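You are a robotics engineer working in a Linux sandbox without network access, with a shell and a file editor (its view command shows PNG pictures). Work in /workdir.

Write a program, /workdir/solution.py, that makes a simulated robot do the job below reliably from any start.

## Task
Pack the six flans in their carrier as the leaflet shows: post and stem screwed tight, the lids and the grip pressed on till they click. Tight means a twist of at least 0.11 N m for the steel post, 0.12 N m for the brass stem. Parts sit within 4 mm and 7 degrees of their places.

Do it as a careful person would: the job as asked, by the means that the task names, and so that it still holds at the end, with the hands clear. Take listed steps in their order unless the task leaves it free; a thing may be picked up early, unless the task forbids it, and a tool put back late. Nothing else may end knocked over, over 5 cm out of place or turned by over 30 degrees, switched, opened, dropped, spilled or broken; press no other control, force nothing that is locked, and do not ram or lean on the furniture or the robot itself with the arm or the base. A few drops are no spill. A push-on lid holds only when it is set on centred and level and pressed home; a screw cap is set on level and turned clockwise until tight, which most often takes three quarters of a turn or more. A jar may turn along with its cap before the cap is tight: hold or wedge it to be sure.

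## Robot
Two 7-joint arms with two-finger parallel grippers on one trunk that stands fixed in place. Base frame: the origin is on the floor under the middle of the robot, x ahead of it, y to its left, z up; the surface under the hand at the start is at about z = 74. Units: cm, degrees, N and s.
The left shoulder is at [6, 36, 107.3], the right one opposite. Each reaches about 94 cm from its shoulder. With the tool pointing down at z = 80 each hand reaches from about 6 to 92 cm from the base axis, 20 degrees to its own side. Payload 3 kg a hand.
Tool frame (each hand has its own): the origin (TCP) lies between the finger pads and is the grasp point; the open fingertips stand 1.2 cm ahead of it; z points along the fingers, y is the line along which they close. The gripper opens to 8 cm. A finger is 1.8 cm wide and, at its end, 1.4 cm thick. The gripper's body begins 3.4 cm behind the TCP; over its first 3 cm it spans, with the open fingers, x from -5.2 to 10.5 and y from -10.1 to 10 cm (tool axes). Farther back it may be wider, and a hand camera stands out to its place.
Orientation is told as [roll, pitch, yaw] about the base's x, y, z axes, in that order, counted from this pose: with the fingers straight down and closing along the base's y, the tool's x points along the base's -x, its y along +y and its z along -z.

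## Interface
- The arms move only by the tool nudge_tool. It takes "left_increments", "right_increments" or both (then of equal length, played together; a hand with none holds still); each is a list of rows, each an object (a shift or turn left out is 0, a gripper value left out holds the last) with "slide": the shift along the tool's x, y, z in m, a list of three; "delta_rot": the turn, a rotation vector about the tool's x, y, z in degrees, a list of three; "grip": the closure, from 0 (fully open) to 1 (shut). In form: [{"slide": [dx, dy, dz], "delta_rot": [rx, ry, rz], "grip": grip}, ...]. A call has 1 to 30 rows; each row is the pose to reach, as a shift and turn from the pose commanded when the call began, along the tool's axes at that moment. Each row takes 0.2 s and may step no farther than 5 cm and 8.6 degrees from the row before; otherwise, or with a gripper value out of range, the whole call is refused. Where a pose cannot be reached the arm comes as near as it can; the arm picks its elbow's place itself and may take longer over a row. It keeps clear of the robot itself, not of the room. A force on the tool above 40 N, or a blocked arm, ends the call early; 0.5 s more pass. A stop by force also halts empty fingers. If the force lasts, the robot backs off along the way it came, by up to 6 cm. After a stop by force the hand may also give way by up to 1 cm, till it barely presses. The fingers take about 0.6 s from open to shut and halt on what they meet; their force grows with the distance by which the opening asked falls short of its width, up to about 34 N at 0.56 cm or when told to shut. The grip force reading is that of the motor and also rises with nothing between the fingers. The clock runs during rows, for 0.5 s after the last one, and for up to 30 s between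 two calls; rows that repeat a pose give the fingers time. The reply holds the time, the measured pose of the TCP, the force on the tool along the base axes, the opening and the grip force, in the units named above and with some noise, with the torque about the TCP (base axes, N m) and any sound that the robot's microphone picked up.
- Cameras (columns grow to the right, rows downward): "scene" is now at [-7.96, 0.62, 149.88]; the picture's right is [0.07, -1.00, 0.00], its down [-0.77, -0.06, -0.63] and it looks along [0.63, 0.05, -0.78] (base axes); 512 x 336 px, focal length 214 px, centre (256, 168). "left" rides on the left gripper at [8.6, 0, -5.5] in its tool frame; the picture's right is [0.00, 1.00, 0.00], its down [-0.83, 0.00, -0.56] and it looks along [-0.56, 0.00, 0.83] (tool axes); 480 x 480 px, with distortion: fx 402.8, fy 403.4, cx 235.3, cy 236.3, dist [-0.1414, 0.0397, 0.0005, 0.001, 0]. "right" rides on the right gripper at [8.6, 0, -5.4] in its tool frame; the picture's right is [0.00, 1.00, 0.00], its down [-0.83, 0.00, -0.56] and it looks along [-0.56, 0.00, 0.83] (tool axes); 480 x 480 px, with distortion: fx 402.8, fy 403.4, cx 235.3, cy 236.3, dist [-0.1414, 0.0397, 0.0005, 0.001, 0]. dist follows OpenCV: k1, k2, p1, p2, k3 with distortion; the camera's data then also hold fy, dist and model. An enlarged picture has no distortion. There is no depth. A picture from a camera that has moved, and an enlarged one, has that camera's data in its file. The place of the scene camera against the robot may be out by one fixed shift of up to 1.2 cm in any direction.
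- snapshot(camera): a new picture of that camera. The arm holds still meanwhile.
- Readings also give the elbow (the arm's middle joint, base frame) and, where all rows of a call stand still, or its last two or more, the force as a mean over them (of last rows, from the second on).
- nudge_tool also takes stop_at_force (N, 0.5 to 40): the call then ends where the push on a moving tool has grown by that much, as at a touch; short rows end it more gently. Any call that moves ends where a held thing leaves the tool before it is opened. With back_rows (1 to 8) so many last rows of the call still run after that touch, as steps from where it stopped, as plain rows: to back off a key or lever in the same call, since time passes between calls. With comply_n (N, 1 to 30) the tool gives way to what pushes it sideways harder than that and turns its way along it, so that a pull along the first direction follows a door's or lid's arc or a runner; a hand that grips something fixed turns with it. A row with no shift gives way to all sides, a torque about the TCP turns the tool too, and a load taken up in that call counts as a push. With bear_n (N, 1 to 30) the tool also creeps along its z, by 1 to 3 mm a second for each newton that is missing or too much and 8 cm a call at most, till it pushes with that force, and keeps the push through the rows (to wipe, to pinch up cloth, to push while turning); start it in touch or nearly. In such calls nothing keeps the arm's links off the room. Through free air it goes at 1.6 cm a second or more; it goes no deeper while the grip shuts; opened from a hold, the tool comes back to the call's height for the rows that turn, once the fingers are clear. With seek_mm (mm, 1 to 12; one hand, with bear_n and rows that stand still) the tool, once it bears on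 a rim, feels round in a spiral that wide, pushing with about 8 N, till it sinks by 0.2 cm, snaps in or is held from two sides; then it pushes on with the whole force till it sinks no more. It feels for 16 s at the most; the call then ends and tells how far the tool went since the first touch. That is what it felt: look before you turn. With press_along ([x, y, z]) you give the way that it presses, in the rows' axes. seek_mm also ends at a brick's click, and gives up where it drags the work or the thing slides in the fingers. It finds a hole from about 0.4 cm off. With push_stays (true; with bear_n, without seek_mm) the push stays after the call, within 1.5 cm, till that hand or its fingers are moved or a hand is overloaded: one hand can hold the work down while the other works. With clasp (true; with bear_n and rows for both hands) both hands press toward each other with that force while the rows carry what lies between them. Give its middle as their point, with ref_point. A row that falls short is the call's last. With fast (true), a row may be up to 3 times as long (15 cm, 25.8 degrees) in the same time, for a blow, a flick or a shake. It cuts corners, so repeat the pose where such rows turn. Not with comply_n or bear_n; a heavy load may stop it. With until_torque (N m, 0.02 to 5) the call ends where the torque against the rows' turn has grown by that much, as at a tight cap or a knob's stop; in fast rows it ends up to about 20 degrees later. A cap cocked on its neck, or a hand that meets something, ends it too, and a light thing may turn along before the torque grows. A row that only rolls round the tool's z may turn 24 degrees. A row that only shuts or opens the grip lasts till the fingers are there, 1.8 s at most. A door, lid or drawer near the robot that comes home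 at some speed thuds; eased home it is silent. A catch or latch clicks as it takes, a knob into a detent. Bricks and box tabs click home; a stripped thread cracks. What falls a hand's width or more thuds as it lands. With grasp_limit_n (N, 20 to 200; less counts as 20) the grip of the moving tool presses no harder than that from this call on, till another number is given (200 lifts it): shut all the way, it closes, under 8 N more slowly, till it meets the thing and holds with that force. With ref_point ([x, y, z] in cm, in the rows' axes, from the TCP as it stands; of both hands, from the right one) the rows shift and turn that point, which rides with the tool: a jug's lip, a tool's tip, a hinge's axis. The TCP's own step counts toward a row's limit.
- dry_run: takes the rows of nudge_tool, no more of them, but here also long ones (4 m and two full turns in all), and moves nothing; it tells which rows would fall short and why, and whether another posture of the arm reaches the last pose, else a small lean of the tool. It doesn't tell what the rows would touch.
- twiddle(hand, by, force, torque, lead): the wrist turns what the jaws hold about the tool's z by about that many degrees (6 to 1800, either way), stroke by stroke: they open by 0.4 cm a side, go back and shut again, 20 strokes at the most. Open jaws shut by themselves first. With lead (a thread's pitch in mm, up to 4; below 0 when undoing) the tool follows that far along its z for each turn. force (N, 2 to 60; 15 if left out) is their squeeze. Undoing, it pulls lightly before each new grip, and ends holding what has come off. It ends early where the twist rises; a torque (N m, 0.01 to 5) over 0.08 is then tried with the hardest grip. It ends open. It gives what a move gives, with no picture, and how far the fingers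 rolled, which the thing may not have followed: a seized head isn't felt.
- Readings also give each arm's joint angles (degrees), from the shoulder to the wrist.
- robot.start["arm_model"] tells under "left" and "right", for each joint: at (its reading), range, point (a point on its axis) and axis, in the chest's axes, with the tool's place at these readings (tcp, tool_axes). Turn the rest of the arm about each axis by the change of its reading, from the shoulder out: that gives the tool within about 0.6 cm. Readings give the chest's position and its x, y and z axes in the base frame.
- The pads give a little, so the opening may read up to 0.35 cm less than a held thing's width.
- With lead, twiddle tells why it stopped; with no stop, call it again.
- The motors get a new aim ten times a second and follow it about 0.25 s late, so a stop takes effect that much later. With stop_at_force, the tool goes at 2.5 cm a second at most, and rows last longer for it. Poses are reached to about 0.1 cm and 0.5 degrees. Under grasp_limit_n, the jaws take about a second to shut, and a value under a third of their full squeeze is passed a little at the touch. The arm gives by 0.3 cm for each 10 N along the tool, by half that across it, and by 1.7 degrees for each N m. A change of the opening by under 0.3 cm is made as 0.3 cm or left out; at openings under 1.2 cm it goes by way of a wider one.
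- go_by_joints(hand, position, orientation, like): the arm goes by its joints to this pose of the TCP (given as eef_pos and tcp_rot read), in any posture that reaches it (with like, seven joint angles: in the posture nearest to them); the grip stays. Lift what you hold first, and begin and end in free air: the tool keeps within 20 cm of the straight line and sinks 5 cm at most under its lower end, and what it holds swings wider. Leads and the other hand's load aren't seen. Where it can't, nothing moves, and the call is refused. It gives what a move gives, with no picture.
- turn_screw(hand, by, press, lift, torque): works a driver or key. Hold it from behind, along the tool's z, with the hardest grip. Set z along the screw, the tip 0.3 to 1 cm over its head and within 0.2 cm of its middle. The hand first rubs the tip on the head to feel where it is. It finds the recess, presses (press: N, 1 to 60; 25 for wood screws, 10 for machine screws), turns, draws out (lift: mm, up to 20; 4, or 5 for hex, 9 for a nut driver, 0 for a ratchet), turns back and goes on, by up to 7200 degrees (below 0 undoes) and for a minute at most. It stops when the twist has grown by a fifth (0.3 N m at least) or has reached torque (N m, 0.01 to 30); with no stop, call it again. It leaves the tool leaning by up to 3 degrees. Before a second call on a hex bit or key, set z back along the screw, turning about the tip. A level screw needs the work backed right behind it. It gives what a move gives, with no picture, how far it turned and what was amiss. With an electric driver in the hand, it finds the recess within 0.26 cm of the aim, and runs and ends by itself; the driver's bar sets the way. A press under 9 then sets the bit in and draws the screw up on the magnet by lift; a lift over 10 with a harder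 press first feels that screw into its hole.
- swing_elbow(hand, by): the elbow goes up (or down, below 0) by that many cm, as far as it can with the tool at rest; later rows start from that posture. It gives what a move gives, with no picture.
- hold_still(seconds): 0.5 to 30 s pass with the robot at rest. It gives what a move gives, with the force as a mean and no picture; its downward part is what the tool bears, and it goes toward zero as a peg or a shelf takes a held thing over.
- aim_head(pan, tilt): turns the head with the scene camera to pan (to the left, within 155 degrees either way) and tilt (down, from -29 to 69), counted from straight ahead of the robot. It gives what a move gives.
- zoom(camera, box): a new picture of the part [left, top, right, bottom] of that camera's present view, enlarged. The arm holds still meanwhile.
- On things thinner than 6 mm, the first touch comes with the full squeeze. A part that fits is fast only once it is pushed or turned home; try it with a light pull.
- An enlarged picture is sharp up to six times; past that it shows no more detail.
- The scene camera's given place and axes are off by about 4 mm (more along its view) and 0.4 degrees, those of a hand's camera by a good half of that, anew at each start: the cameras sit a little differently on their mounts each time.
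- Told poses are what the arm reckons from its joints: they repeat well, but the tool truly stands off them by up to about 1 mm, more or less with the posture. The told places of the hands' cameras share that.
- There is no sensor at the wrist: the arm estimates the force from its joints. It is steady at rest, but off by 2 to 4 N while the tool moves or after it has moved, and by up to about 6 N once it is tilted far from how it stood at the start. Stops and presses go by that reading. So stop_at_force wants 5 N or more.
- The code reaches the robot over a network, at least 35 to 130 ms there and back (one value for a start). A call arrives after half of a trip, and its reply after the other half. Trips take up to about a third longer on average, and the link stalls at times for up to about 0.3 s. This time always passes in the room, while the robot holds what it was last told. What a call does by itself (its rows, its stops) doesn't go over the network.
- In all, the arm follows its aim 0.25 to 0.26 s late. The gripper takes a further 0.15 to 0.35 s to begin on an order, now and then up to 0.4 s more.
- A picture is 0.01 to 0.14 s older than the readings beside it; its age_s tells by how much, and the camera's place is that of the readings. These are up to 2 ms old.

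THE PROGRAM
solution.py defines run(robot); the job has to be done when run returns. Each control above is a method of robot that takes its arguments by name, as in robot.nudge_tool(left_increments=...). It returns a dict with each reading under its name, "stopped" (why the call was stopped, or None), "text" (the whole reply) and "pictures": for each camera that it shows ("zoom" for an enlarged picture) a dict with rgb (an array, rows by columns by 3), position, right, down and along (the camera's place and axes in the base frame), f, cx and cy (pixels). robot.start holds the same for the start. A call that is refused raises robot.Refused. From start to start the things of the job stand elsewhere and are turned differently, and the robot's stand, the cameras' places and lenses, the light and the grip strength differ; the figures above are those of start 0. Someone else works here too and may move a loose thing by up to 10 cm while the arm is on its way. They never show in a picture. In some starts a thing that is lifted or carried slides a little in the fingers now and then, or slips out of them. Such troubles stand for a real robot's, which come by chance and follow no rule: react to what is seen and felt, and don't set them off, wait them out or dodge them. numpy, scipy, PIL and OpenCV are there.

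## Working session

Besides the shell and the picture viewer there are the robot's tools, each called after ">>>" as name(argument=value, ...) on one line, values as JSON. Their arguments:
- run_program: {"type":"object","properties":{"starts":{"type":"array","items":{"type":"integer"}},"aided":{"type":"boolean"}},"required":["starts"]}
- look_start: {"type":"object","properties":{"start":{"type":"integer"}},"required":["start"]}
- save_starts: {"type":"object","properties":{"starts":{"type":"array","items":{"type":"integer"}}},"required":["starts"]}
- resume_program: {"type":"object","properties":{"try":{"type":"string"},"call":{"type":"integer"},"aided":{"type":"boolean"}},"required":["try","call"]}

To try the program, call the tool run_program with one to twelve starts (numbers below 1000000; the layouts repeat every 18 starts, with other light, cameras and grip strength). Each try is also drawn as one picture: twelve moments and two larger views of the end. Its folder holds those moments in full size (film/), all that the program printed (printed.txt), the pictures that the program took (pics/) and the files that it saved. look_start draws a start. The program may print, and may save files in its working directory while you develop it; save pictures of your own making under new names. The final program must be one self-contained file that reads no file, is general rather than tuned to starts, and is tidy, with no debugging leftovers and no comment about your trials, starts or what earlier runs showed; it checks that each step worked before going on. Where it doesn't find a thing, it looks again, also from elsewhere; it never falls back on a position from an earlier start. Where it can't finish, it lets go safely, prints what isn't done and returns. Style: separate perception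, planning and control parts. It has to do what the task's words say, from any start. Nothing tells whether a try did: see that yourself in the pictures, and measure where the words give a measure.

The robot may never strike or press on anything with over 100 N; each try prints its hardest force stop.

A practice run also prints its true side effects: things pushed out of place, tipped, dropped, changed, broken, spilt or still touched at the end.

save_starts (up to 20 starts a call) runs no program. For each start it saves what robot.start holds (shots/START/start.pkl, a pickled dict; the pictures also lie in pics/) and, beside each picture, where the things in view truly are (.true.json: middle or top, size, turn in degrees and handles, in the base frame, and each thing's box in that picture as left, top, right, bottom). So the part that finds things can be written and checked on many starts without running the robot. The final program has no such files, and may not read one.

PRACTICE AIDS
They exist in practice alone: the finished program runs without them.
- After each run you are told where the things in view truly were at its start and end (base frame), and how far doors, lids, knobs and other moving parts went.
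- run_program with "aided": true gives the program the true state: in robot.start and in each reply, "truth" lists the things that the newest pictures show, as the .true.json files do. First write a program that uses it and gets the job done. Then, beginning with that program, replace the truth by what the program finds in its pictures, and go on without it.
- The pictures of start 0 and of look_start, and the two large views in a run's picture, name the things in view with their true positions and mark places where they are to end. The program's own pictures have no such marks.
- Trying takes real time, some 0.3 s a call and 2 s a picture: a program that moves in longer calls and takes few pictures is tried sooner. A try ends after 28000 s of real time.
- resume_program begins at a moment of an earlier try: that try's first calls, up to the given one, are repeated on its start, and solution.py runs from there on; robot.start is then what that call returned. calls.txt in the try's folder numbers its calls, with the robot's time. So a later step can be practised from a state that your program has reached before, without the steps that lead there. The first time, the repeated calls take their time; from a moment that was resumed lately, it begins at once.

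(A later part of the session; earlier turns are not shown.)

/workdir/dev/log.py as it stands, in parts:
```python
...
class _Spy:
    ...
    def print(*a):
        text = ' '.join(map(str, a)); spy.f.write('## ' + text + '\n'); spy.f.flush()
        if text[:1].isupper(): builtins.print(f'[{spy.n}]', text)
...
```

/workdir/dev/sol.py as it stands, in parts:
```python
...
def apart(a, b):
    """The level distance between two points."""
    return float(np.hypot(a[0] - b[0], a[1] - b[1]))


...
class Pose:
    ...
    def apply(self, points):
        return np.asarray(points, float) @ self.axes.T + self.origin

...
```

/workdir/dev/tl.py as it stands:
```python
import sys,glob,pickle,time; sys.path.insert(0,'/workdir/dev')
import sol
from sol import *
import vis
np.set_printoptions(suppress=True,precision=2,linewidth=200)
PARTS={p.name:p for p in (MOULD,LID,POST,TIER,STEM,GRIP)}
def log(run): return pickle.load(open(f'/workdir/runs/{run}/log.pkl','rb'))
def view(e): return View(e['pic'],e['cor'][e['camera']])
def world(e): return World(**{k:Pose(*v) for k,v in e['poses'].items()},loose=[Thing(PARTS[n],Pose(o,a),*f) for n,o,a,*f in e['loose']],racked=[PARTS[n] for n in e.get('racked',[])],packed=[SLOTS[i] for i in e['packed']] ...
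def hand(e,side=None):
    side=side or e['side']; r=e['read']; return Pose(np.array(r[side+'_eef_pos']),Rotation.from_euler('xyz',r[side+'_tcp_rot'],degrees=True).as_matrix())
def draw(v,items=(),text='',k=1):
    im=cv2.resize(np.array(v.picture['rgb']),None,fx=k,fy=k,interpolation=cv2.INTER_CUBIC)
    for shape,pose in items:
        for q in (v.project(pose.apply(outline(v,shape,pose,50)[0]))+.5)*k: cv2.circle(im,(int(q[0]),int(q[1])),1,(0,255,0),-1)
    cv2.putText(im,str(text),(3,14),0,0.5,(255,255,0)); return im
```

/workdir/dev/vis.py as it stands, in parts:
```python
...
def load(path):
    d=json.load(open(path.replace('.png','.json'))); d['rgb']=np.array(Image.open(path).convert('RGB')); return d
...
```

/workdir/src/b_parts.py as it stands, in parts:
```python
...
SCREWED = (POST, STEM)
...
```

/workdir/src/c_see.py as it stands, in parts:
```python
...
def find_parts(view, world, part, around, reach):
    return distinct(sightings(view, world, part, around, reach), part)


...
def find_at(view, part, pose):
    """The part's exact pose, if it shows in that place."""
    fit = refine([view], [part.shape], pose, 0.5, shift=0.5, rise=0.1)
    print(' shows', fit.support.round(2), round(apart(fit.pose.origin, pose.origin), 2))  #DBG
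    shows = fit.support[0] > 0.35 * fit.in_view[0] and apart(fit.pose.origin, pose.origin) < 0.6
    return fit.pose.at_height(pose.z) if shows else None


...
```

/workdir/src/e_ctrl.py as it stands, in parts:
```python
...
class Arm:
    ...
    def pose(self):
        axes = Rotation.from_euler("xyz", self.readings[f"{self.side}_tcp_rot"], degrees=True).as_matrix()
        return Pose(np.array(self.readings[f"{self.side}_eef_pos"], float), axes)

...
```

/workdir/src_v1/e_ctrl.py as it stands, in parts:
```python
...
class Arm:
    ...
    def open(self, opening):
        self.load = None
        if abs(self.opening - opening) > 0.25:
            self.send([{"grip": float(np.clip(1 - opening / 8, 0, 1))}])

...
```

```bash
cd /workdir && cat src/e_ctrl.py; cat build.sh
```

```text
# ---------------------------------------------------------------------------
# Control
# ---------------------------------------------------------------------------

TO_TOOL = np.array([-1.0, 1.0, -1.0])   # from the hand's frame to the robot's tool frame
EASY_POSTURE = [0, 15, 0, 110, 0, 55, -45]
FINGERTIP = 1.2
THREAD_PITCH_MM = 1.25
TIGHT = 0.22
PRESSES = (12, 17, 22, 26, 30)


class Cameras:
    """Takes pictures, each with the correction found for its camera."""

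    def __init__(self, robot):
        self.robot = robot
        self.corrections = {name: np.zeros(6) for name in ("scene", *SIDES)}

    def aim(self, pan, tilt):
        self.robot.aim_head(pan=pan, tilt=tilt)

    def look(self, camera):
        return View(self.robot.snapshot(camera=camera)["pictures"][camera], self.corrections[camera])

    def enlarge(self, wide, points):
        """An enlarged scene picture of the part of the wide one that shows these points."""
        pixels = np.clip(wide.project(points), 0, wide.size)
        box = [int(value) for value in (*pixels.min(axis=0), *pixels.max(axis=0))]
        return View(self.robot.zoom(camera="scene", box=box)["pictures"]["zoom"], self.corrections["scene"])


class Arm:
    """One arm with its gripper. Both arms share the newest readings."""

    def __init__(self, robot, side, readings):
        self.robot, self.side, self.readings = robot, side, readings
        self.load = None
        self.clicked = False    # whether a click was heard since the load was taken

    @property
    def pose(self):
        axes = Rotation.from_euler("xyz", self.readings[f"{self.side}_tcp_rot"], degrees=True).as_matrix()
        return Pose(np.array(self.readings[f"{self.side}_eef_pos"], float), axes)

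    @property
    def opening(self):
        return self.readings[f"{self.side}_gripper_width"]

    @property
    def elbow_inset(self):
        """How far the elbow stands from the shoulder toward the head."""
        return SIDES[self.side] * (shoulder(self.side)[1] - self.readings[f"{self.side}_elbow"][1])

    @property
    def wound(self):
        """Whether the shoulder has come near the end of its turn."""
        return abs(self.readings[f"{self.side}_joint angles"][0]) > 110

    @property
    def points(self):
        return hand_points(self.opening, self.load)

    def grips(self, width):
        return abs(self.opening - width) < 0.25 + 0.12 * width

    def command(self, control, **arguments):
        try:
            reply = control(**arguments)
        except self.robot.Refused as refusal:
            raise Mishap(f"the {self.side} arm refused a move: {refusal}") from refusal
        self.readings.update(reply)
        self.clicked |= bool(re.search(r"heard.*(snap|click)", reply["text"]))
        if self.load and not self.clicked and ("left the tool" in reply["text"] or not self.grips(self.load.width)):
            name, self.load = self.load.part.name, None
            raise Slip(f"the {name} slipped out of the fingers")
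        return reply

    def send(self, rows, **options):
        return self.command(self.robot.nudge_tool, **{f"{self.side}_increments": rows}, **options)

    def move(self, corners, pace, **options):
        """Moves straight from pose to pose. Returns why it was stopped, or None."""
        way, stopped = path_through(self.side, [self.pose, *corners], pace), None
        while way and not stopped:
            way[:1] = straight_path(self.side, self.pose, way[0], pace)
            steps = [self.pose.inverse() @ pose for pose in way[:30]]
            rows = [{"slide": (TO_TOOL * step.origin / 100).tolist(),
                     "delta_rot": (TO_TOOL * Rotation.from_matrix(step.axes).as_rotvec(degrees=True)).tolist()}
                    for step in steps]
            stopped = self.send(rows, **options)["stopped"]
            way = way[30:] if self.miss(way[:30][-1]) < 0.8 else []
        return stopped

    def miss(self, goal):
        """How far the fingers, or a point 7 cm from them, are from where the goal has them."""
        marks = np.vstack([np.zeros(3), np.diag([7.0, 7.0, -7.0])])
        return float(np.linalg.norm(self.pose.apply(marks) - goal.apply(marks), axis=1).max())

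    def reach(self, goal, pace=4.0, within=0.5, by_way_of=()):
        """Goes to a pose through free air."""
        for corners in (by_way_of, (), ()):
            if self.miss(goal) <= within:
                return
            stopped = self.move([*corners, goal], pace)
            if stopped:
                raise Mishap(f"the {self.side} arm was stopped: {stopped}")
            if self.miss(goal) > within + 1.2:
                break
        if self.miss(goal) > within + 0.5:
            raise Shortfall(f"the {self.side} arm fell short of its aim")

    def unwind(self):
        """Brings the arm, high over the table, into a posture far from the ends of its joints."""
        pose = unwinding_pose(self.side)
        self.rise_to(pose.z)
        self.command(self.robot.go_by_joints, hand=self.side, position=pose.origin.tolist(),
                     orientation=[0, 0, pose.yaw], like=EASY_POSTURE)

    def rise_to(self, z):
        if z > self.pose.z + 0.3:
            self.move([self.pose.at_height(z)], pace=2.0)

    def feel_toward(self, goal, pace, force=5.0):
        """Moves slowly toward a pose. Returns whether it met something on the way."""
        return bool(self.move([goal], pace, stop_at_force=force))

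    def touch_down(self, goal):
        """Lowers the hand till it bears on something. Returns how far above the goal that is.

        The force reading is rough, so an early stop is only believed if it comes again.
        """
        for _ in range(2):
            if self.pose.z > goal.z + 0.35:
                self.feel_toward(goal.shifted(-0.7 * UP), 0.2)
        return self.pose.z - goal.z

    def set_opening(self, opening):
        self.load = None
        if abs(self.opening - opening) > 0.25:
            self.send([{"grip": float(np.clip(1 - opening / 8, 0, 1))}])

    def straddle(self, part, grasp):
        """Lowers the open fingers round a part."""
        if self.feel_toward(grasp, 0.5, force=6.0) and self.miss(grasp) > 0.4:
            raise Mishap(f"the fingers met something on their way to the {part.name}")

    def pinch(self, part, width):
        self.clicked = False
        if self.send([{"grip": 1.0}], grasp_limit_n=part.squeeze)["stopped"] or not self.grips(width):
            raise Mishap(f"the fingers got no hold of the {part.name}")

    def press(self, force, **options):
        """Pushes straight down with this force."""
        if self.pose.tilt > 3:
            options["press_along"] = (TO_TOOL * (-UP @ self.pose.axes)).tolist()
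        self.send([{}] * 6, bear_n=force, **options)

    def press_home(self):
        """Pushes harder and harder till the load clicks. Returns whether it did."""
        lowest = self.pose.z - 1.2
        for force in PRESSES:
            if not self.clicked and self.pose.z > lowest:
                self.press(force, comply_n=2)
        return self.clicked

    def screw_down(self):
        """Turns what is between the fingers clockwise and lets go. Returns whether it came tight."""
        self.load = None
        for _ in range(3):
            stopped = self.command(self.robot.twiddle, hand=self.side, by=1800, force=20,
                                   torque=TIGHT, lead=THREAD_PITCH_MM)["stopped"]
            if stopped:
                return "torque asked" in stopped
        return False


class Hands:
    """Both arms: one works while the other rests out of its way."""

    def __init__(self, robot, world):
        readings = dict(robot.start)
        self.world = world
        self.arms = {side: Arm(robot, side, readings) for side in SIDES}
        self.arm = self.arms["left"]

    def spread(self):
        for side, arm in self.arms.items():
            arm.reach(rest_pose(side))

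    def travel(self, goal, within=0.5):
        """Takes the working hand to a pose, past the things on the table."""
        try:
            self.follow_route(goal, within)
            cramped = self.arm.wound and not self.arm.load
        except Shortfall:
            print('Shortfall')  #DBG
            cramped = True
        if cramped:
            print('Unwind')  #DBG
            self.arm.unwind()
            self.follow_route(goal, within)

    def follow_route(self, goal, within):
        arm = self.arm
        if arm.miss(goal) > within:
            route = choose_route(self.world.obstacles(), arm.points, arm.side, arm.pose, goal, arm.load)
            arm.reach(goal, within=within, by_way_of=route)

    def rest(self):
        self.travel(rest_pose(self.arm.side))

    def withdraw(self):
        """Rests both arms so that the head can see the table."""
        self.rest()
        for side, arm in self.arms.items():
            if arm.elbow_inset > 7:
                self.use(side).unwind()
                self.rest()

    def use(self, side):
        if side != self.arm.side:
            self.rest()
            self.arm = self.arms[side]
        return self.arm


#!/bin/sh
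cd /workdir; cat src/a_head.py src/b_parts.py src/c_see.py src/d_plan.py src/e_ctrl.py src/f_job.py > dev/sol.py
if [ "$1" = final ]; then grep -v '#DBG' dev/sol.py > solution.py; else cat dev/sol.py dev/log.py $1 > solution.py; fi
python -c "import ast;ast.parse(open('solution.py').read())"
```

```bash
cd /workdir && ./build.sh final && cat > dev/t21.py <<'E'
from tl import *
import io,contextlib
# find_again on all logged approach pictures: does the fallback give false finds?
n=0
for run in sorted(glob.glob('/workdir/runs/02[4-9]_*/log.pkl')):
    name=run.split('/')[-2]
    for e in log(name):
        if 'sight_thing' not in str(e['stack']): continue
        v=view(e); w=world(e); h=hand(e)
        th=min([t for t in w.loose], key=lambda t: apart(t.pose.origin,h.apply([0,0,-8])))
        if th.part in SCREWED: continue
        n+=1
        with contextlib.redirect_stdout(io.StringIO()):
            a=find_parts(v,w,th.part,th.pose,4.0)
            b=None if a else find_at(v,th.part,th.pose)
        if not a: print(name,e['n'],th.part.name,th.pose.origin, b and b.origin)
print(n)
E
cd dev && time python t21.py
```

```text
029_start113 399 wooden grip [68.06 -7.01 74.  ] [67.98 -7.03 74.  ]
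029_start113 425 wooden grip [68.08 -7.   74.  ] [67.98 -7.02 74.  ]
029_start113 448 wooden grip [68.05 -7.01 74.  ] [67.97 -7.   74.  ]
029_start113 474 wooden grip [68.05 -7.03 74.  ] [67.98 -7.08 74.  ]
029_start113 497 wooden grip [68.05 -7.03 74.  ] [67.98 -7.05 74.  ]
029_start113 523 wooden grip [68.07 -7.02 74.  ] [67.97 -7.04 74.  ]
029_start113 546 wooden grip [68.08 -7.02 74.  ] [67.98 -7.03 74.  ]
029_start121 77 flan mould [ 69.76 -40.22  74.  ] None
029_start123 134 lid [78.72 57.67 74.  ] None
192
real	0m5.750s
user	0m5.229s
sys	0m0.551s
```

>>> run_program(starts=[124,125,126,127,128,129,130,131,132,133,134,135])

```text
start 124: the program ran to its end; ended at 808 s after 373 calls; force stops 0; side effects: none; picture: runs/030_start124/film.png
truly, at the start (base frame, cm): flan carrier base middle [65.0, -5.0, 75.4], turned -90.0 degrees; upper flan tier middle [73.9, 14.9, 75.2], turned -93.0 degrees; filled flan mould middle [47.9, -7.2, 76.3], turned -81.0 degrees; filled flan mould middle [53.9, -19.7, 76.3], turned 118.0 degrees; filled flan mould middle [89.2, -38.1, 76.3], turned 7.0 degrees; filled flan mould middle [81.4, -37.5, 76.3], turned -4.0 degrees; filled flan mould middle [64.7, -28.0, 76.3], turned 44.0 degrees; filled flan mould middle [77.6, -49.8, 76.3], turned -58.0 degrees; steel post middle [81.8, -17.1, 79.6], turned -89.0 degrees; brass stem middle [81.9, -23.5, 78.1], turned -89.0 degrees; wooden grip middle [78.3, -9.1, 75.6], turned 107.0 degrees; white flan lid middle [49.7, 3.3, 75.1], turned 177.0 degrees; white flan lid middle [50.1, 35.8, 75.1], turned 13.0 degrees; white flan lid middle [52.6, 18.3, 75.1], turned -48.0 degrees; white flan lid middle [67.6, 33.0, 75.1], turned 13.0 degrees; white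 flan lid middle [88.9, 29.5, 75.1], turned 72.0 degrees
truly, at the end (base frame, cm): flan carrier base middle [65.0, -5.3, 75.4], turned -92.0 degrees; upper flan tier middle [64.9, -5.3, 83.6], turned -94.0 degrees; filled flan mould middle [62.3, -0.2, 77.5], turned -74.0 degrees; filled flan mould middle [62.0, -10.0, 77.5], turned 115.0 degrees; filled flan mould middle [62.4, -0.3, 85.1], turned 94.0 degrees; filled flan mould middle [70.6, -5.5, 77.5], turned -7.0 degrees; filled flan mould middle [61.8, -9.9, 85.1], turned 39.0 degrees; filled flan mould middle [70.5, -5.8, 85.1], turned -64.0 degrees; steel post middle [65.0, -5.3, 80.8], turned -123.0 degrees; brass stem middle [65.0, -5.3, 88.5], turned -139.0 degrees; wooden grip middle [65.0, -5.3, 92.6], turned 104.0 degrees; white flan lid middle [62.3, -0.2, 80.4], turned 174.0 degrees; white flan lid middle [70.5, -5.8, 88.0], turned 8.0 degrees; white flan lid middle [62.4, -0.3, 88.0], turned -51.0 degrees; white flan lid middle [61.8, -9.9, 88.0], turned 57.0 degrees; white flan lid middle [62.0, -10.0, 80.4], turned 144.0 degrees
The six flans are packed.

start 125: the program ran to its end; ended at 887 s after 418 calls; force stops 0; side effects: none; picture: runs/030_start125/film.png
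truly, at the start (base frame, cm): flan carrier base middle [48.7, -10.2, 75.4], turned 174.0 degrees; upper flan tier middle [68.7, 11.8, 75.2], turned -88.0 degrees; filled flan mould middle [36.3, -37.1, 76.3], turned 174.0 degrees; filled flan mould middle [57.5, -39.8, 76.3], turned -68.0 degrees; filled flan mould middle [62.0, -49.2, 76.3], turned -12.0 degrees; filled flan mould middle [62.1, -30.8, 76.3], turned -111.0 degrees; filled flan mould middle [48.8, -50.5, 76.3], turned -154.0 degrees; filled flan mould middle [45.8, -26.7, 76.3], turned 112.0 degrees; steel post middle [76.8, -14.5, 79.6], turned -90.0 degrees; brass stem middle [76.8, -20.9, 78.1], turned -90.0 degrees; wooden grip middle [66.4, -11.6, 75.6], turned -97.0 degrees; white flan lid middle [41.8, 6.5, 75.1], turned -4.0 degrees; white flan lid middle [53.1, 9.1, 75.1], turned -94.0 degrees; white flan lid middle [44.5, 21.8, 75.1], turned -128.0 degrees; white flan lid middle [54.9, 30.8, 75.1], turned -155.0 degrees; white flan lid middle [66.6, 35.8, 75.1], turned -135.0 degrees
truly, at the end (base frame, cm): flan carrier base middle [48.7, -10.2, 75.4], turned 174.0 degrees; upper flan tier middle [48.7, -10.2, 83.6], turned -65.0 degrees; filled flan mould middle [44.1, -6.9, 85.1], turned 178.0 degrees; filled flan mould middle [48.0, -15.9, 85.1], turned -66.0 degrees; filled flan mould middle [53.8, -7.9, 85.1], turned -5.0 degrees; filled flan mould middle [44.2, -6.8, 77.5], turned 160.0 degrees; steel post middle [48.7, -10.2, 80.8], turned -97.0 degrees; brass stem middle [48.7, -10.2, 88.5], turned -114.0 degrees; wooden grip middle [48.7, -10.2, 92.6], turned -100.0 degrees; white flan lid middle [44.2, -6.8, 80.4], turned 0.0 degrees; white flan lid middle [44.1, -6.9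, 88.0], turned -126.0 degrees; white flan lid middle [48.0, -15.9, 88.0], turned -153.0 degrees; white flan lid middle [53.8, -7.9, 88.0], turned -127.0 degrees
Setback: the wooden grip slid in the fingers.
Setback: the wooden grip slipped out of the fingers.
The six flans are packed.

start 126: the program ran to its end; ended at 833 s after 381 calls; force stops 0; side effects: none; picture: runs/030_start126/film.png
truly, at the start (base frame, cm): flan carrier base middle [52.5, 4.3, 75.4], turned 171.0 degrees; upper flan tier middle [68.9, 29.9, 75.2], turned -79.0 degrees; filled flan mould middle [53.5, -10.5, 76.3], turned -90.0 degrees; filled flan mould middle [43.9, -39.1, 76.3], turned -36.0 degrees; filled flan mould middle [63.7, -38.5, 76.3], turned 34.0 degrees; filled flan mould middle [34.7, -3.6, 76.3], turned -173.0 degrees; filled flan mould middle [75.3, -31.6, 76.3], turned 128.0 degrees; filled flan mould middle [62.8, -17.8, 76.3], turned -30.0 degrees; steel post middle [73.6, -5.9, 79.6], turned -82.0 degrees; brass stem middle [74.5, -12.2, 78.1], turned -82.0 degrees; wooden grip middle [66.4, 3.5, 75.6], turned 95.0 degrees; white flan lid middle [53.1, 30.0, 75.1], turned -88.0 degrees; white flan lid middle [40.6, 40.2, 75.1], turned -11.0 degrees; white flan lid middle [52.9, 42.6, 75.1], turned -98.0 degrees; white flan lid middle [36.2, 14.3, 75.1], turned 139.0 degrees; white flan lid middle [66.2, 50.1, 75.1], turned -43.0 degrees
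truly, at the end (base frame, cm): flan carrier base middle [52.5, 4.4, 75.4], turned 171.0 degrees; upper flan tier middle [52.5, 4.4, 83.6], turned -68.0 degrees; filled flan mould middle [51.7, -1.3, 77.5], turned -88.0 degrees; filled flan mould middle [51.7, -1.2, 85.1], turned -28.0 degrees; filled flan mould middle [48.1, 7.9, 85.1], turned -26.0 degrees; filled flan mould middle [48.2, 8.0, 77.5], turned -150.0 degrees; filled flan mould middle [57.7, 6.5, 85.1], turned -36.0 degrees; steel post middle [52.5, 4.4, 80.8], turned -99.0 degrees; brass stem middle [52.5, 4.4, 88.5], turned -56.0 degrees; wooden grip middle [52.5, 4.4, 92.6], turned 37.0 degrees; white flan lid middle [51.7, -1.2, 88.0], turned -90.0 degrees; white flan lid middle [48.1, 7.9, 88.0], turned -10.0 degrees; white flan lid middle [57.7, 6.5, 88.0], turned -93.0 degrees; white flan lid middle [48.2, 8.0, 80.4], turned 142.0 degrees; white flan lid middle [51.7, -1.3, 80.4], turned -87.0 degrees
Setback: the flan mould slipped out of the fingers.
The six flans are packed.

start 127: the program ran to its end; ended at 810 s after 388 calls; force stops 0; side effects: none; picture: runs/030_start127/film.png
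truly, at the start (base frame, cm): flan carrier base middle [60.1, -6.0, 75.4], turned 4.0 degrees; upper flan tier middle [69.0, 21.5, 75.2], turned -90.0 degrees; filled flan mould middle [51.1, -24.4, 76.3], turned -70.0 degrees; filled flan mould middle [47.7, -35.7, 76.3], turned -5.0 degrees; filled flan mould middle [65.1, -20.4, 76.3], turned -84.0 degrees; filled flan mould middle [38.3, -13.7, 76.3], turned -101.0 degrees; filled flan mould middle [56.7, -34.1, 76.3], turned -118.0 degrees; filled flan mould middle [79.5, -41.3, 76.3], turned -57.0 degrees; steel post middle [74.1, -17.6, 79.6], turned -83.0 degrees; brass stem middle [74.9, -24.0, 78.1], turned -83.0 degrees; wooden grip middle [40.2, -3.4, 75.6], turned 81.0 degrees; white flan lid middle [38.4, 38.1, 75.1], turned 2.0 degrees; white flan lid middle [50.4, 15.3, 75.1], turned 67.0 degrees; white flan lid middle [71.1, 48.4, 75.1], turned -160.0 degrees; white flan lid middle [45.2, 28.0, 75.1], turned -22.0 degrees; white flan lid middle [83.3, 36.4, 75.1], turned -33.0 degrees
truly, at the end (base frame, cm): flan carrier base middle [60.1, -6.0, 75.4], turned 4.0 degrees; upper flan tier middle [60.1, -6.0, 83.6], turned -115.0 degrees; filled flan mould middle [55.5, -9.3, 77.5], turned -85.0 degrees; filled flan mould middle [55.6, -9.2, 85.1], turned -9.0 degrees; filled flan mould middle [65.2, -8.4, 85.1], turned -132.0 degrees; filled flan mould middle [59.7, -0.4, 77.5], turned -96.0 degrees; filled flan mould middle [59.5, -0.4, 85.1], turned -92.0 degrees; filled flan mould middle [65.3, -8.4, 77.5], turned -93.0 degrees; steel post middle [60.1, -6.0, 80.8], turned -85.0 degrees; brass stem middle [60.1, -6.0, 88.5], turned -94.0 degrees; wooden grip middle [60.1, -6.0, 92.6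], turned 86.0 degrees; white flan lid middle [55.5, -9.3, 80.4], turned 7.0 degrees; white flan lid middle [55.6, -9.2, 88.0], turned 71.0 degrees; white flan lid middle [59.5, -0.4, 88.0], turned -23.0 degrees; white flan lid middle [65.2, -8.4, 88.0], turned -37.0 degrees; white flan lid middle [65.3, -8.4, 80.4], turned -171.0 degrees
Setback: the flan mould isn't under the fingers.
The six flans are packed.

start 128: the program ran to its end; ended at 821 s after 383 calls; force stops 0; side effects: none; picture: runs/030_start128/film.png
truly, at the start (base frame, cm): flan carrier base middle [58.8, -1.3, 75.4], turned -83.0 degrees; upper flan tier middle [69.0, 21.5, 75.2], turned -90.0 degrees; filled flan mould middle [40.9, -2.5, 76.3], turned -97.0 degrees; filled flan mould middle [65.3, -22.3, 76.3], turned 98.0 degrees; filled flan mould middle [44.8, -17.0, 76.3], turned -75.0 degrees; filled flan mould middle [84.7, -20.7, 76.3], turned -76.0 degrees; filled flan mould middle [74.4, 3.9, 76.3], turned -170.0 degrees; filled flan mould middle [69.4, -42.4, 76.3], turned -6.0 degrees; steel post middle [75.6, -12.0, 79.6], turned -90.0 degrees; brass stem middle [75.6, -18.4, 78.1], turned -90.0 degrees; wooden grip middle [53.6, -15.5, 75.6], turned 67.0 degrees; white flan lid middle [40.1, 8.7, 75.1], turned -104.0 degrees; white flan lid middle [49.3, 23.4, 75.1], turned 80.0 degrees; white flan lid middle [32.7, 21.5, 75.1], turned -152.0 degrees; white flan lid middle [67.5, 40.5, 75.1], turned -161.0 degrees; white flan lid middle [83.6, 40.2, 75.1], turned -34.0 degrees
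truly, at the end (base frame, cm): flan carrier base middle [58.8, -1.3, 75.4], turned -82.0 degrees; upper flan tier middle [58.8, -1.3, 83.6], turned -83.0 degrees; filled flan mould middle [55.4, 3.2, 77.5], turned -80.0 degrees; filled flan mould middle [64.4, -0.6, 85.1], turned 76.0 degrees; filled flan mould middle [56.6, -6.5, 77.5], turned -78.0 degrees; filled flan mould middle [55.4, 3.2, 85.1], turned -69.0 degrees; filled flan mould middle [64.3, -0.6, 77.5], turned -173.0 degrees; filled flan mould middle [56.7, -6.6, 85.1], turned -9.0 degrees; steel post middle [58.8, -1.3, 80.8], turned -112.0 degrees; brass stem middle [58.8, -1.3, 88.5], turned -134.0 degrees; wooden grip middle [58.8, -1.3, 92.6], turned 58.0 degrees; white flan lid middle [55.4, 3.2, 80.4], turned -105.0 degrees; white flan lid middle [55.4, 3.2, 88.0], turned 77.0 degrees; white flan lid middle [56.7, -6.6, 88.0], turned -155.0 degrees; white flan lid middle [64.4, -0.6, 88.0], turned -161.0 degrees; white flan lid middle [56.6, -6.5, 80.4], turned 139.0 degrees
Setback: the fingers met something on their way to the lid.
The six flans are packed.

start 129: the program ran to its end; ended at 801 s after 372 calls; force stops 0; side effects: none; picture: runs/030_start129/film.png
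truly, at the start (base frame, cm): flan carrier base middle [54.6, -5.1, 75.4], turned -94.0 degrees; upper flan tier middle [69.7, 16.5, 75.2], turned -90.0 degrees; filled flan mould middle [69.9, -4.1, 76.3], turned 39.0 degrees; filled flan mould middle [40.5, -25.9, 76.3], turned -144.0 degrees; filled flan mould middle [68.4, -20.7, 76.3], turned -164.0 degrees; filled flan mould middle [78.1, -47.4, 76.3], turned 72.0 degrees; filled flan mould middle [88.9, -33.5, 76.3], turned -25.0 degrees; filled flan mould middle [57.0, -29.7, 76.3], turned -120.0 degrees; steel post middle [77.0, -20.3, 79.6], turned -91.0 degrees; brass stem middle [76.9, -26.7, 78.1], turned -91.0 degrees; wooden grip middle [74.3, -12.0, 75.6], turned 173.0 degrees; white flan lid middle [41.5, 13.2, 75.1], turned -51.0 degrees; white flan lid middle [48.1, 23.3, 75.1], turned -161.0 degrees; white flan lid middle [63.5, 32.7, 75.1], turned -149.0 degrees; white flan lid middle [41.6, 36.9, 75.1], turned -124.0 degrees; white flan lid middle [78.8, 37.4, 75.1], turned -148.0 degrees
truly, at the end (base frame, cm): flan carrier base middle [54.6, -5.1, 75.4], turned -95.0 degrees; upper flan tier middle [54.6, -5.2, 83.6], turned -95.0 degrees; filled flan mould middle [60.3, -5.7, 77.5], turned 4.0 degrees; filled flan mould middle [51.5, -9.8, 77.5], turned -149.0 degrees; filled flan mould middle [60.2, -5.7, 85.1], turned -168.0 degrees; filled flan mould middle [51.4, -9.8, 85.1], turned 68.0 degrees; filled flan mould middle [52.2, -0.1, 85.1], turned 50.0 degrees; filled flan mould middle [52.2, -0.1, 77.5], turned -76.0 degrees; steel post middle [54.6, -5.1, 80.8], turned -124.0 degrees; brass stem middle [54.6, -5.1, 88.5], turned -81.0 degrees; wooden grip middle [54.6, -5.1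, 92.6], turned 178.0 degrees; white flan lid middle [52.2, -0.1, 88.0], turned -55.0 degrees; white flan lid middle [51.4, -9.8, 88.0], turned -159.0 degrees; white flan lid middle [60.2, -5.7, 88.0], turned -143.0 degrees; white flan lid middle [51.5, -9.8, 80.4], turned 97.0 degrees
The six flans are packed.

start 130: the program ran to its end; ended at 784 s after 369 calls; force stops 0; side effects: none; picture: runs/030_start130/film.png
truly, at the start (base frame, cm): flan carrier base middle [63.4, -4.7, 75.4], turned -90.0 degrees; upper flan tier middle [76.8, 15.6, 75.2], turned -92.0 degrees; filled flan mould middle [59.0, -18.9, 76.3], turned -100.0 degrees; filled flan mould middle [56.8, -29.6, 76.3], turned 159.0 degrees; filled flan mould middle [67.4, -31.1, 76.3], turned -176.0 degrees; filled flan mould middle [70.5, -22.0, 76.3], turned 144.0 degrees; filled flan mould middle [43.9, -13.0, 76.3], turned 133.0 degrees; filled flan mould middle [54.7, -41.3, 76.3], turned -63.0 degrees; steel post middle [79.9, -15.3, 79.6], turned -84.0 degrees; brass stem middle [80.6, -21.6, 78.1], turned -84.0 degrees; wooden grip middle [77.7, 0.8, 75.6], turned -23.0 degrees; white flan lid middle [60.6, 10.1, 75.1], turned 109.0 degrees; white flan lid middle [59.2, 37.6, 75.1], turned 165.0 degrees; white flan lid middle [60.2, 25.3, 75.1], turned -84.0 degrees; white flan lid middle [44.8, 18.7, 75.1], turned -160.0 degrees; white flan lid middle [73.6, 39.0, 75.1], turned -27.0 degrees
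truly, at the end (base frame, cm): flan carrier base middle [63.3, -4.7, 75.4], turned -90.0 degrees; upper flan tier middle [63.3, -4.7, 83.6], turned -92.0 degrees; filled flan mould middle [60.4, -9.6, 77.5], turned -99.0 degrees; filled flan mould middle [60.3, -9.5, 85.1], turned 156.0 degrees; filled flan mould middle [68.9, -4.9, 85.1], turned 161.0 degrees; filled flan mould middle [68.9, -4.8, 77.5], turned 124.0 degrees; filled flan mould middle [60.5, 0.2, 77.5], turned 143.0 degrees; filled flan mould middle [60.7, 0.3, 85.1], turned -3.0 degrees; steel post middle [63.3, -4.7, 80.8], turned -61.0 degrees; brass stem middle [63.3, -4.7, 88.5], turned -80.0 degrees; wooden grip middle [63.3, -4.7, 92.6], turned -25.0 degrees; white flan lid middle [60.5, 0.2, 80.4], turned 109.0 degrees; white flan lid middle [68.9, -4.9, 88.0], turned 164.0 degrees; white flan lid middle [60.3, -9.5, 88.0], turned -86.0 degrees; white flan lid middle [60.7, 0.3, 88.0], turned -161.0 degrees; white flan lid middle [60.4, -9.6, 80.4], turned -174.0 degrees
The six flans are packed.

start 131: the program ran to its end; ended at 837 s after 388 calls; force stops 0; side effects: none; picture: runs/030_start131/film.png
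truly, at the start (base frame, cm): flan carrier base middle [69.7, 6.2, 75.4], turned -92.0 degrees; upper flan tier middle [74.0, 26.5, 75.2], turned -90.0 degrees; filled flan mould middle [60.1, -9.5, 76.3], turned 2.0 degrees; filled flan mould middle [72.2, -24.8, 76.3], turned 90.0 degrees; filled flan mould middle [59.6, -19.8, 76.3], turned 174.0 degrees; filled flan mould middle [48.0, -14.8, 76.3], turned -99.0 degrees; filled flan mould middle [46.7, -33.5, 76.3], turned 117.0 degrees; filled flan mould middle [67.9, -37.3, 76.3], turned 144.0 degrees; steel post middle [78.6, -7.5, 79.6], turned -85.0 degrees; brass stem middle [79.2, -13.9, 78.1], turned -85.0 degrees; wooden grip middle [86.8, -16.2, 75.6], turned 170.0 degrees; white flan lid middle [51.2, 21.1, 75.1], turned -167.0 degrees; white flan lid middle [52.4, 40.4, 75.1], turned -1.0 degrees; white flan lid middle [41.1, 30.7, 75.1], turned 154.0 degrees; white flan lid middle [50.9, 51.2, 75.1], turned 176.0 degrees; white flan lid middle [61.0, 42.6, 75.1], turned -7.0 degrees
truly, at the end (base frame, cm): flan carrier base middle [69.7, 6.2, 75.4], turned -92.0 degrees; upper flan tier middle [69.6, 6.1, 83.6], turned -90.0 degrees; filled flan mould middle [66.8, 1.4, 77.5], turned -11.0 degrees; filled flan mould middle [75.5, 6.0, 77.5], turned 47.0 degrees; filled flan mould middle [66.8, 11.0, 85.1], turned -149.0 degrees; filled flan mould middle [67.1, 11.1, 77.5], turned -81.0 degrees; filled flan mould middle [66.7, 1.3, 85.1], turned 116.0 degrees; filled flan mould middle [75.2, 6.1, 85.1], turned 134.0 degrees; steel post middle [69.7, 6.2, 80.8], turned -62.0 degrees; brass stem middle [69.7, 6.2, 88.5], turned -76.0 degrees; wooden grip middle [69.7, 6.2, 92.6], turned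 -167.0 degrees; white flan lid middle [75.2, 6.1, 88.0], turned -166.0 degrees; white flan lid middle [67.1, 11.1, 80.4], turned -2.0 degrees; white flan lid middle [66.7, 1.3, 88.0], turned 152.0 degrees; white flan lid middle [66.8, 11.0, 88.0], turned 174.0 degrees; white flan lid middle [75.5, 6.0, 80.4], turned -9.0 degrees
Setback: the steel post isn't where it was.
The six flans are packed.

start 132: the program ran to its end; ended at 796 s after 374 calls; force stops 0; side effects: none; picture: runs/030_start132/film.png
truly, at the start (base frame, cm): flan carrier base middle [60.0, -10.0, 75.4], turned -90.0 degrees; upper flan tier middle [69.4, 12.2, 75.2], turned -91.0 degrees; filled flan mould middle [40.9, -20.2, 76.3], turned 13.0 degrees; filled flan mould middle [54.2, -37.7, 76.3], turned 20.0 degrees; filled flan mould middle [40.3, -41.5, 76.3], turned -93.0 degrees; filled flan mould middle [44.9, -10.7, 76.3], turned 74.0 degrees; filled flan mould middle [62.5, -27.5, 76.3], turned -152.0 degrees; filled flan mould middle [73.4, -53.4, 76.3], turned -91.0 degrees; steel post middle [76.0, -21.8, 79.6], turned -95.0 degrees; brass stem middle [75.4, -28.2, 78.1], turned -95.0 degrees; wooden grip middle [77.3, -10.9, 75.6], turned -13.0 degrees; white flan lid middle [45.3, 6.1, 75.1], turned -151.0 degrees; white flan lid middle [39.8, 31.0, 75.1], turned -134.0 degrees; white flan lid middle [51.7, 22.4, 75.1], turned 74.0 degrees; white flan lid middle [54.6, 38.8, 75.1], turned -120.0 degrees; white flan lid middle [85.7, 31.2, 75.1], turned 176.0 degrees
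truly, at the end (base frame, cm): flan carrier base middle [59.9, -10.2, 75.4], turned -91.0 degrees; upper flan tier middle [59.9, -10.1, 83.6], turned -92.0 degrees; filled flan mould middle [57.2, -5.3, 77.5], turned 43.0 degrees; filled flan mould middle [57.3, -5.2, 85.1], turned 79.0 degrees; filled flan mould middle [57.0, -15.0, 85.1], turned -94.0 degrees; filled flan mould middle [57.0, -15.1, 77.5], turned 73.0 degrees; filled flan mould middle [65.6, -10.2, 77.5], turned -173.0 degrees; filled flan mould middle [65.5, -10.3, 85.1], turned -93.0 degrees; steel post middle [59.9, -10.2, 80.8], turned -121.0 degrees; brass stem middle [59.9, -10.2, 88.5], turned -79.0 degrees; wooden grip middle [59.9, -10.2, 92.6], turned -15.0 degrees; white flan lid middle [57.2, -5.3, 80.4], turned -151.0 degrees; white flan lid middle [57.3, -5.2, 88.0], turned -134.0 degrees; white flan lid middle [57.0, -15.0, 88.0], turned 72.0 degrees; white flan lid middle [65.5, -10.3, 88.0], turned -119.0 degrees; white flan lid middle [57.0, -15.1, 80.4], turned 65.0 degrees
The six flans are packed.

start 133: the program ran to its end; ended at 758 s after 362 calls; force stops 0; side effects: none; picture: runs/030_start133/film.png
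truly, at the start (base frame, cm): flan carrier base middle [60.7, 0.8, 75.4], turned -90.0 degrees; upper flan tier middle [64.4, 25.4, 75.2], turned -93.0 degrees; filled flan mould middle [47.7, -28.5, 76.3], turned 97.0 degrees; filled flan mould middle [41.6, -15.8, 76.3], turned 178.0 degrees; filled flan mould middle [82.7, -40.0, 76.3], turned -18.0 degrees; filled flan mould middle [50.2, -38.9, 76.3], turned 1.0 degrees; filled flan mould middle [51.9, -14.9, 76.3], turned -179.0 degrees; filled flan mould middle [62.2, -28.1, 76.3], turned 60.0 degrees; steel post middle [76.1, -13.4, 79.6], turned -86.0 degrees; brass stem middle [76.6, -19.7, 78.1], turned -86.0 degrees; wooden grip middle [66.6, -16.3, 75.6], turned -6.0 degrees; white flan lid middle [43.5, 5.6, 75.1], turned -67.0 degrees; white flan lid middle [45.8, 22.3, 75.1], turned 157.0 degrees; white flan lid middle [51.4, 45.7, 75.1], turned -89.0 degrees; white flan lid middle [69.6, 42.8, 75.1], turned -97.0 degrees; white flan lid middle [83.5, 31.4, 75.1], turned -51.0 degrees
truly, at the end (base frame, cm): flan carrier base middle [60.7, 0.7, 75.4], turned -91.0 degrees; upper flan tier middle [60.7, 0.8, 83.6], turned -92.0 degrees; filled flan mould middle [57.7, -3.9, 85.1], turned 97.0 degrees; filled flan mould middle [58.0, 5.7, 77.5], turned -154.0 degrees; filled flan mould middle [66.4, 0.5, 77.5], turned -30.0 degrees; filled flan mould middle [58.0, 5.7, 85.1], turned 61.0 degrees; filled flan mould middle [57.8, -4.1, 77.5], turned 180.0 degrees; filled flan mould middle [66.3, 0.6, 85.1], turned 38.0 degrees; steel post middle [60.7, 0.7, 80.8], turned -121.0 degrees; brass stem middle [60.7, 0.7, 88.5], turned -71.0 degrees; wooden grip middle [60.7, 0.7, 92.6], turned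 -9.0 degrees; white flan lid middle [58.0, 5.7, 80.4], turned -69.0 degrees; white flan lid middle [58.0, 5.7, 88.0], turned 158.0 degrees; white flan lid middle [57.7, -3.9, 88.0], turned -90.0 degrees; white flan lid middle [66.3, 0.6, 88.0], turned -96.0 degrees; white flan lid middle [57.8, -4.1, 80.4], turned 11.0 degrees
The six flans are packed.

start 134: the program ran to its end; ended at 828 s after 384 calls; force stops 0; side effects: none; picture: runs/030_start134/film.png
truly, at the start (base frame, cm): flan carrier base middle [70.3, 6.1, 75.4], turned -89.0 degrees; upper flan tier middle [66.8, 28.8, 75.2], turned -81.0 degrees; filled flan mould middle [71.7, -21.6, 76.3], turned -139.0 degrees; filled flan mould middle [49.2, -18.3, 76.3], turned -129.0 degrees; filled flan mould middle [54.7, 2.8, 76.3], turned -18.0 degrees; filled flan mould middle [39.6, -20.8, 76.3], turned 147.0 degrees; filled flan mould middle [47.4, -33.6, 76.3], turned -179.0 degrees; filled flan mould middle [67.6, -40.4, 76.3], turned 109.0 degrees; steel post middle [62.1, -18.2, 79.6], turned -81.0 degrees; brass stem middle [63.1, -24.5, 78.1], turned -81.0 degrees; wooden grip middle [41.3, -7.4, 75.6], turned 17.0 degrees; white flan lid middle [45.7, 47.3, 75.1], turned 51.0 degrees; white flan lid middle [35.2, 25.5, 75.1], turned 33.0 degrees; white flan lid middle [60.4, 55.2, 75.1], turned -120.0 degrees; white flan lid middle [46.3, 12.5, 75.1], turned -167.0 degrees; white flan lid middle [81.3, 45.5, 75.1], turned -26.0 degrees
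truly, at the end (base frame, cm): flan carrier base middle [70.3, 6.2, 75.4], turned -90.0 degrees; upper flan tier middle [70.2, 6.2, 83.6], turned -89.0 degrees; filled flan mould middle [76.0, 6.3, 77.5], turned 42.0 degrees; filled flan mould middle [67.3, 11.0, 85.1], turned -97.0 degrees; filled flan mould middle [67.6, 1.3, 77.5], turned -43.0 degrees; filled flan mould middle [67.5, 11.0, 77.5], turned 177.0 degrees; filled flan mould middle [67.6, 1.3, 85.1], turned -179.0 degrees; filled flan mould middle [75.8, 6.3, 85.1], turned 98.0 degrees; steel post middle [70.3, 6.2, 80.8], turned -59.0 degrees; brass stem middle [70.3, 6.2, 88.5], turned -126.0 degrees; wooden grip middle [70.3, 6.2, 92.6], turned 19.0 degrees; white flan lid middle [75.8, 6.3, 88.0], turned 34.0 degrees; white flan lid middle [67.3, 11.0, 88.0], turned -117.0 degrees; white flan lid middle [67.6, 1.3, 88.0], turned -170.0 degrees; white flan lid middle [67.6, 1.3, 80.4], turned 141.0 degrees
Setback: the flan mould isn't under the fingers.
The six flans are packed.

start 135: the program ran to its end; ended at 786 s after 367 calls; force stops 0; side effects: none; picture: runs/030_start135/film.png
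truly, at the start (base frame, cm): flan carrier base middle [66.5, 10.7, 75.4], turned -5.0 degrees; upper flan tier middle [74.3, 31.9, 75.2], turned -88.0 degrees; filled flan mould middle [37.9, 5.7, 76.3], turned -48.0 degrees; filled flan mould middle [57.5, -4.6, 76.3], turned 149.0 degrees; filled flan mould middle [60.2, -21.7, 76.3], turned 57.0 degrees; filled flan mould middle [50.3, -19.9, 76.3], turned -45.0 degrees; filled flan mould middle [48.1, 20.1, 76.3], turned 15.0 degrees; filled flan mould middle [89.2, -30.4, 76.3], turned 99.0 degrees; steel post middle [78.3, -4.6, 79.6], turned -106.0 degrees; brass stem middle [76.6, -10.7, 78.1], turned -106.0 degrees; wooden grip middle [81.8, 3.8, 75.6], turned 69.0 degrees; white flan lid middle [57.3, 26.3, 75.1], turned -110.0 degrees; white flan lid middle [45.8, 30.6, 75.1], turned -132.0 degrees; white flan lid middle [44.7, 48.7, 75.1], turned -135.0 degrees; white flan lid middle [64.2, 52.5, 75.1], turned 26.0 degrees; white flan lid middle [79.9, 49.2, 75.1], turned -64.0 degrees
truly, at the end (base frame, cm): flan carrier base middle [66.4, 10.8, 75.4], turned -5.0 degrees; upper flan tier middle [66.4, 10.8, 83.6], turned -123.0 degrees; filled flan mould middle [61.3, 8.3, 85.1], turned -82.0 degrees; filled flan mould middle [61.4, 8.3, 77.5], turned 104.0 degrees; filled flan mould middle [71.2, 7.6, 77.5], turned 22.0 degrees; filled flan mould middle [71.2, 7.7, 85.1], turned 11.0 degrees; filled flan mould middle [66.6, 16.4, 85.1], turned 145.0 degrees; steel post middle [66.4, 10.8, 80.8], turned -94.0 degrees; brass stem middle [66.4, 10.8, 88.5], turned -169.0 degrees; wooden grip middle [66.4, 10.8, 92.6], turned -13.0 degrees; white flan lid middle [61.4, 8.3, 80.4], turned -137.0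 degrees; white flan lid middle [61.3, 8.3, 88.0], turned -130.0 degrees; white flan lid middle [66.6, 16.4, 88.0], turned 33.0 degrees; white flan lid middle [71.2, 7.7, 88.0], turned -60.0 degrees; white flan lid middle [71.2, 7.6, 80.4], turned 84.0 degrees
The six flans are packed.
```

```bash
cd /workdir && cp -r src src_v3c && cp solution.py solution_030.py && ls runs/030_start128 runs/030_start128/film && cat runs/030_start128/printed.txt | cut -c1-600 && grep -n "" runs/030_start128/calls.txt | sed -n 1,3p | cut -c1-300
```

```text
runs/030_start128:
calls.txt
film
film.png
pics
printed.txt
solution.py

runs/030_start128/film:
00_0s.png
01_20s.png
02_61s.png
03_81s.png
04_106s.png
05_152s.png
06_188s.png
07_260s.png
08_409s.png
09_506s.png
10_758s.png
11_821s.png
Setback: the fingers met something on their way to the lid.
The six flans are packed.
1:1 1.8 s nudge_tool
2:2 4.0 s nudge_tool
3:3 5.1 s aim_head
```

View /workdir/runs/030_start128/film.png

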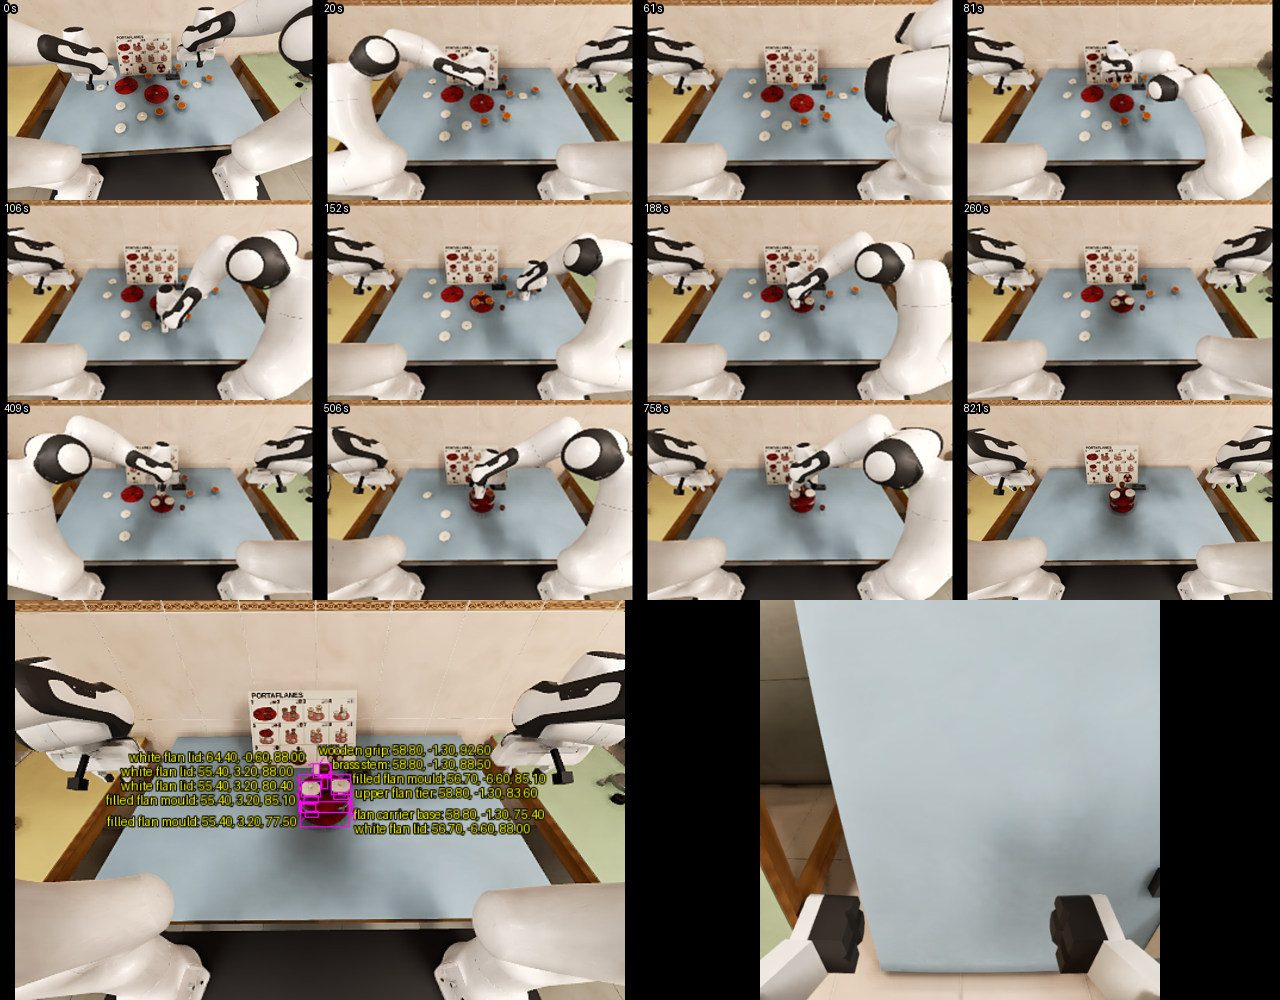

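```bash
cd /workdir && for s in 128 125 131 126; do echo == $s; grep -n zoom runs/030_start$s/calls.txt | awk -F: '{print $2}' | awk '{printf "%s(%s) ",$1,$2}'; echo; done; ls runs/030_start128/pics | head -8; sed -n 118,140p runs/030_start128/calls.txt | tr '\n' ';'; cat dev/t12.py | head -20
```

```text
== 128
5(5.2) 6(6.1) 33(69.3) 34(70.1) 36(70.5) 37(70.6) 38(70.7) 39(70.7) 142(219.1) 143(219.2) 144(219.3) 145(219.3) 
== 125
5(6.3) 6(7.3) 35(77.6) 36(78.4) 38(78.8) 39(78.9) 40(79.0) 41(79.2) 358(770.7) 359(770.8) 360(771.0) 361(771.1) 387(834.3) 388(834.4) 389(834.5) 390(834.6) 
== 131
5(7.0) 6(7.9) 30(63.3) 31(64.1) 33(64.5) 34(64.6) 35(64.7) 36(64.8) 169(275.4) 170(275.5) 171(275.6) 172(275.7) 
== 126
5(6.0) 6(6.9) 33(73.2) 34(74.0) 36(74.4) 37(74.5) 38(74.6) 39(74.8) 238(498.4) 239(498.5) 240(498.6) 241(498.7) 
000_left.json
000_left.png
000_right.json
000_right.png
000_scene.json
000_scene.png
005_scene.json
005_scene.png
118 182.3 s nudge_tool;119 182.3 s snapshot;120 185.2 s nudge_tool;121 185.2 s snapshot;122 186.1 s nudge_tool;123 188.0 s nudge_tool;124 189.8 s nudge_tool;125 191.6 s nudge_tool;126 193.3 s nudge_tool;127 195.4 s nudge_tool;128 196.4 s nudge_tool;129 198.6 s nudge_tool;130 198.7 s snapshot;131 203.7 s nudge_tool;132 204.8 s nudge_tool;133 209.4 s nudge_tool;134 209.5 s snapshot;135 210.6 s nudge_tool;136 210.7 s snapshot;137 212.1 s nudge_tool;138 213.1 s nudge_tool;139 214.5 s nudge_tool;140 219.0 s nudge_tool;exec(open('dev/tl.py').read())
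import json
def pic(f):
    d=json.load(open(f[:-4]+'.json')); d['rgb']=cv2.imread(f)[...,::-1].copy(); return d
if __name__=='__main__':
  F=sorted(glob.glob('runs/022_start100/pics/0[2-4]*_right.png'))
  base=Pose.upright((44.1,9.0),TABLE); ims=[]
  for i in range(0,9,3):
    P=[pic(f) for f in F[i:i+3]]
    for p in P:
        v=View(p,np.zeros(6)); fit=refine([v],[DISC.at(FEET*UP)],base,0.9,rise=0.5); print(fit.pose.origin,fit.support,fit.in_view)
        ims.append(cv2.resize(draw(v,[(DISC.at(FEET*UP),fit.pose)]),(360,360)))
    print(calibrate(P,base))
  cv2.imwrite('/tmp/e.png',np.vstack([np.hstack(ims[i:i+3]) for i in (0,6)])[...,::-1])
```

```bash
cd /workdir && python - <<'E'
import glob,json,cv2,numpy as np
F=[f for f in sorted(glob.glob('runs/030_start128/pics/*.png')) if 133<=int(f.split('/')[-1][:3])<=158 and ('left' in f or 'right' in f)]
ims=[]
for f in F:
    d=json.load(open(f[:-4]+'.json')); print(f,np.round(d['position'],2),np.round(d['along'],2))
    im=cv2.resize(cv2.imread(f),(360,360)); cv2.putText(im,f.split('/')[-1],(3,14),0,0.5,(0,255,255)); ims.append(im)
ims=ims[:6]
cv2.imwrite('/tmp/a.png',np.vstack([np.hstack(ims[:3]),np.hstack(ims[3:6])]))
E
```

```text
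runs/030_start128/pics/133_right.png [56.84 -9.47 96.49] [ 0.13  0.54 -0.83]
runs/030_start128/pics/136_right.png [4.182e+01 2.000e-02 8.861e+01] [-0.1   0.56 -0.82]
runs/030_start128/pics/138_right.png [41.63  0.3  83.72] [-0.1   0.55 -0.83]
runs/030_start128/pics/143_right.png [41.56  0.24 84.12] [-0.1   0.56 -0.82]
runs/030_start128/pics/145_right.png [56.35 -5.16 88.29] [-0.06  0.55 -0.83]
runs/030_start128/pics/156_right.png [59.81 -9.65 96.48] [-0.07  0.55 -0.83]
```

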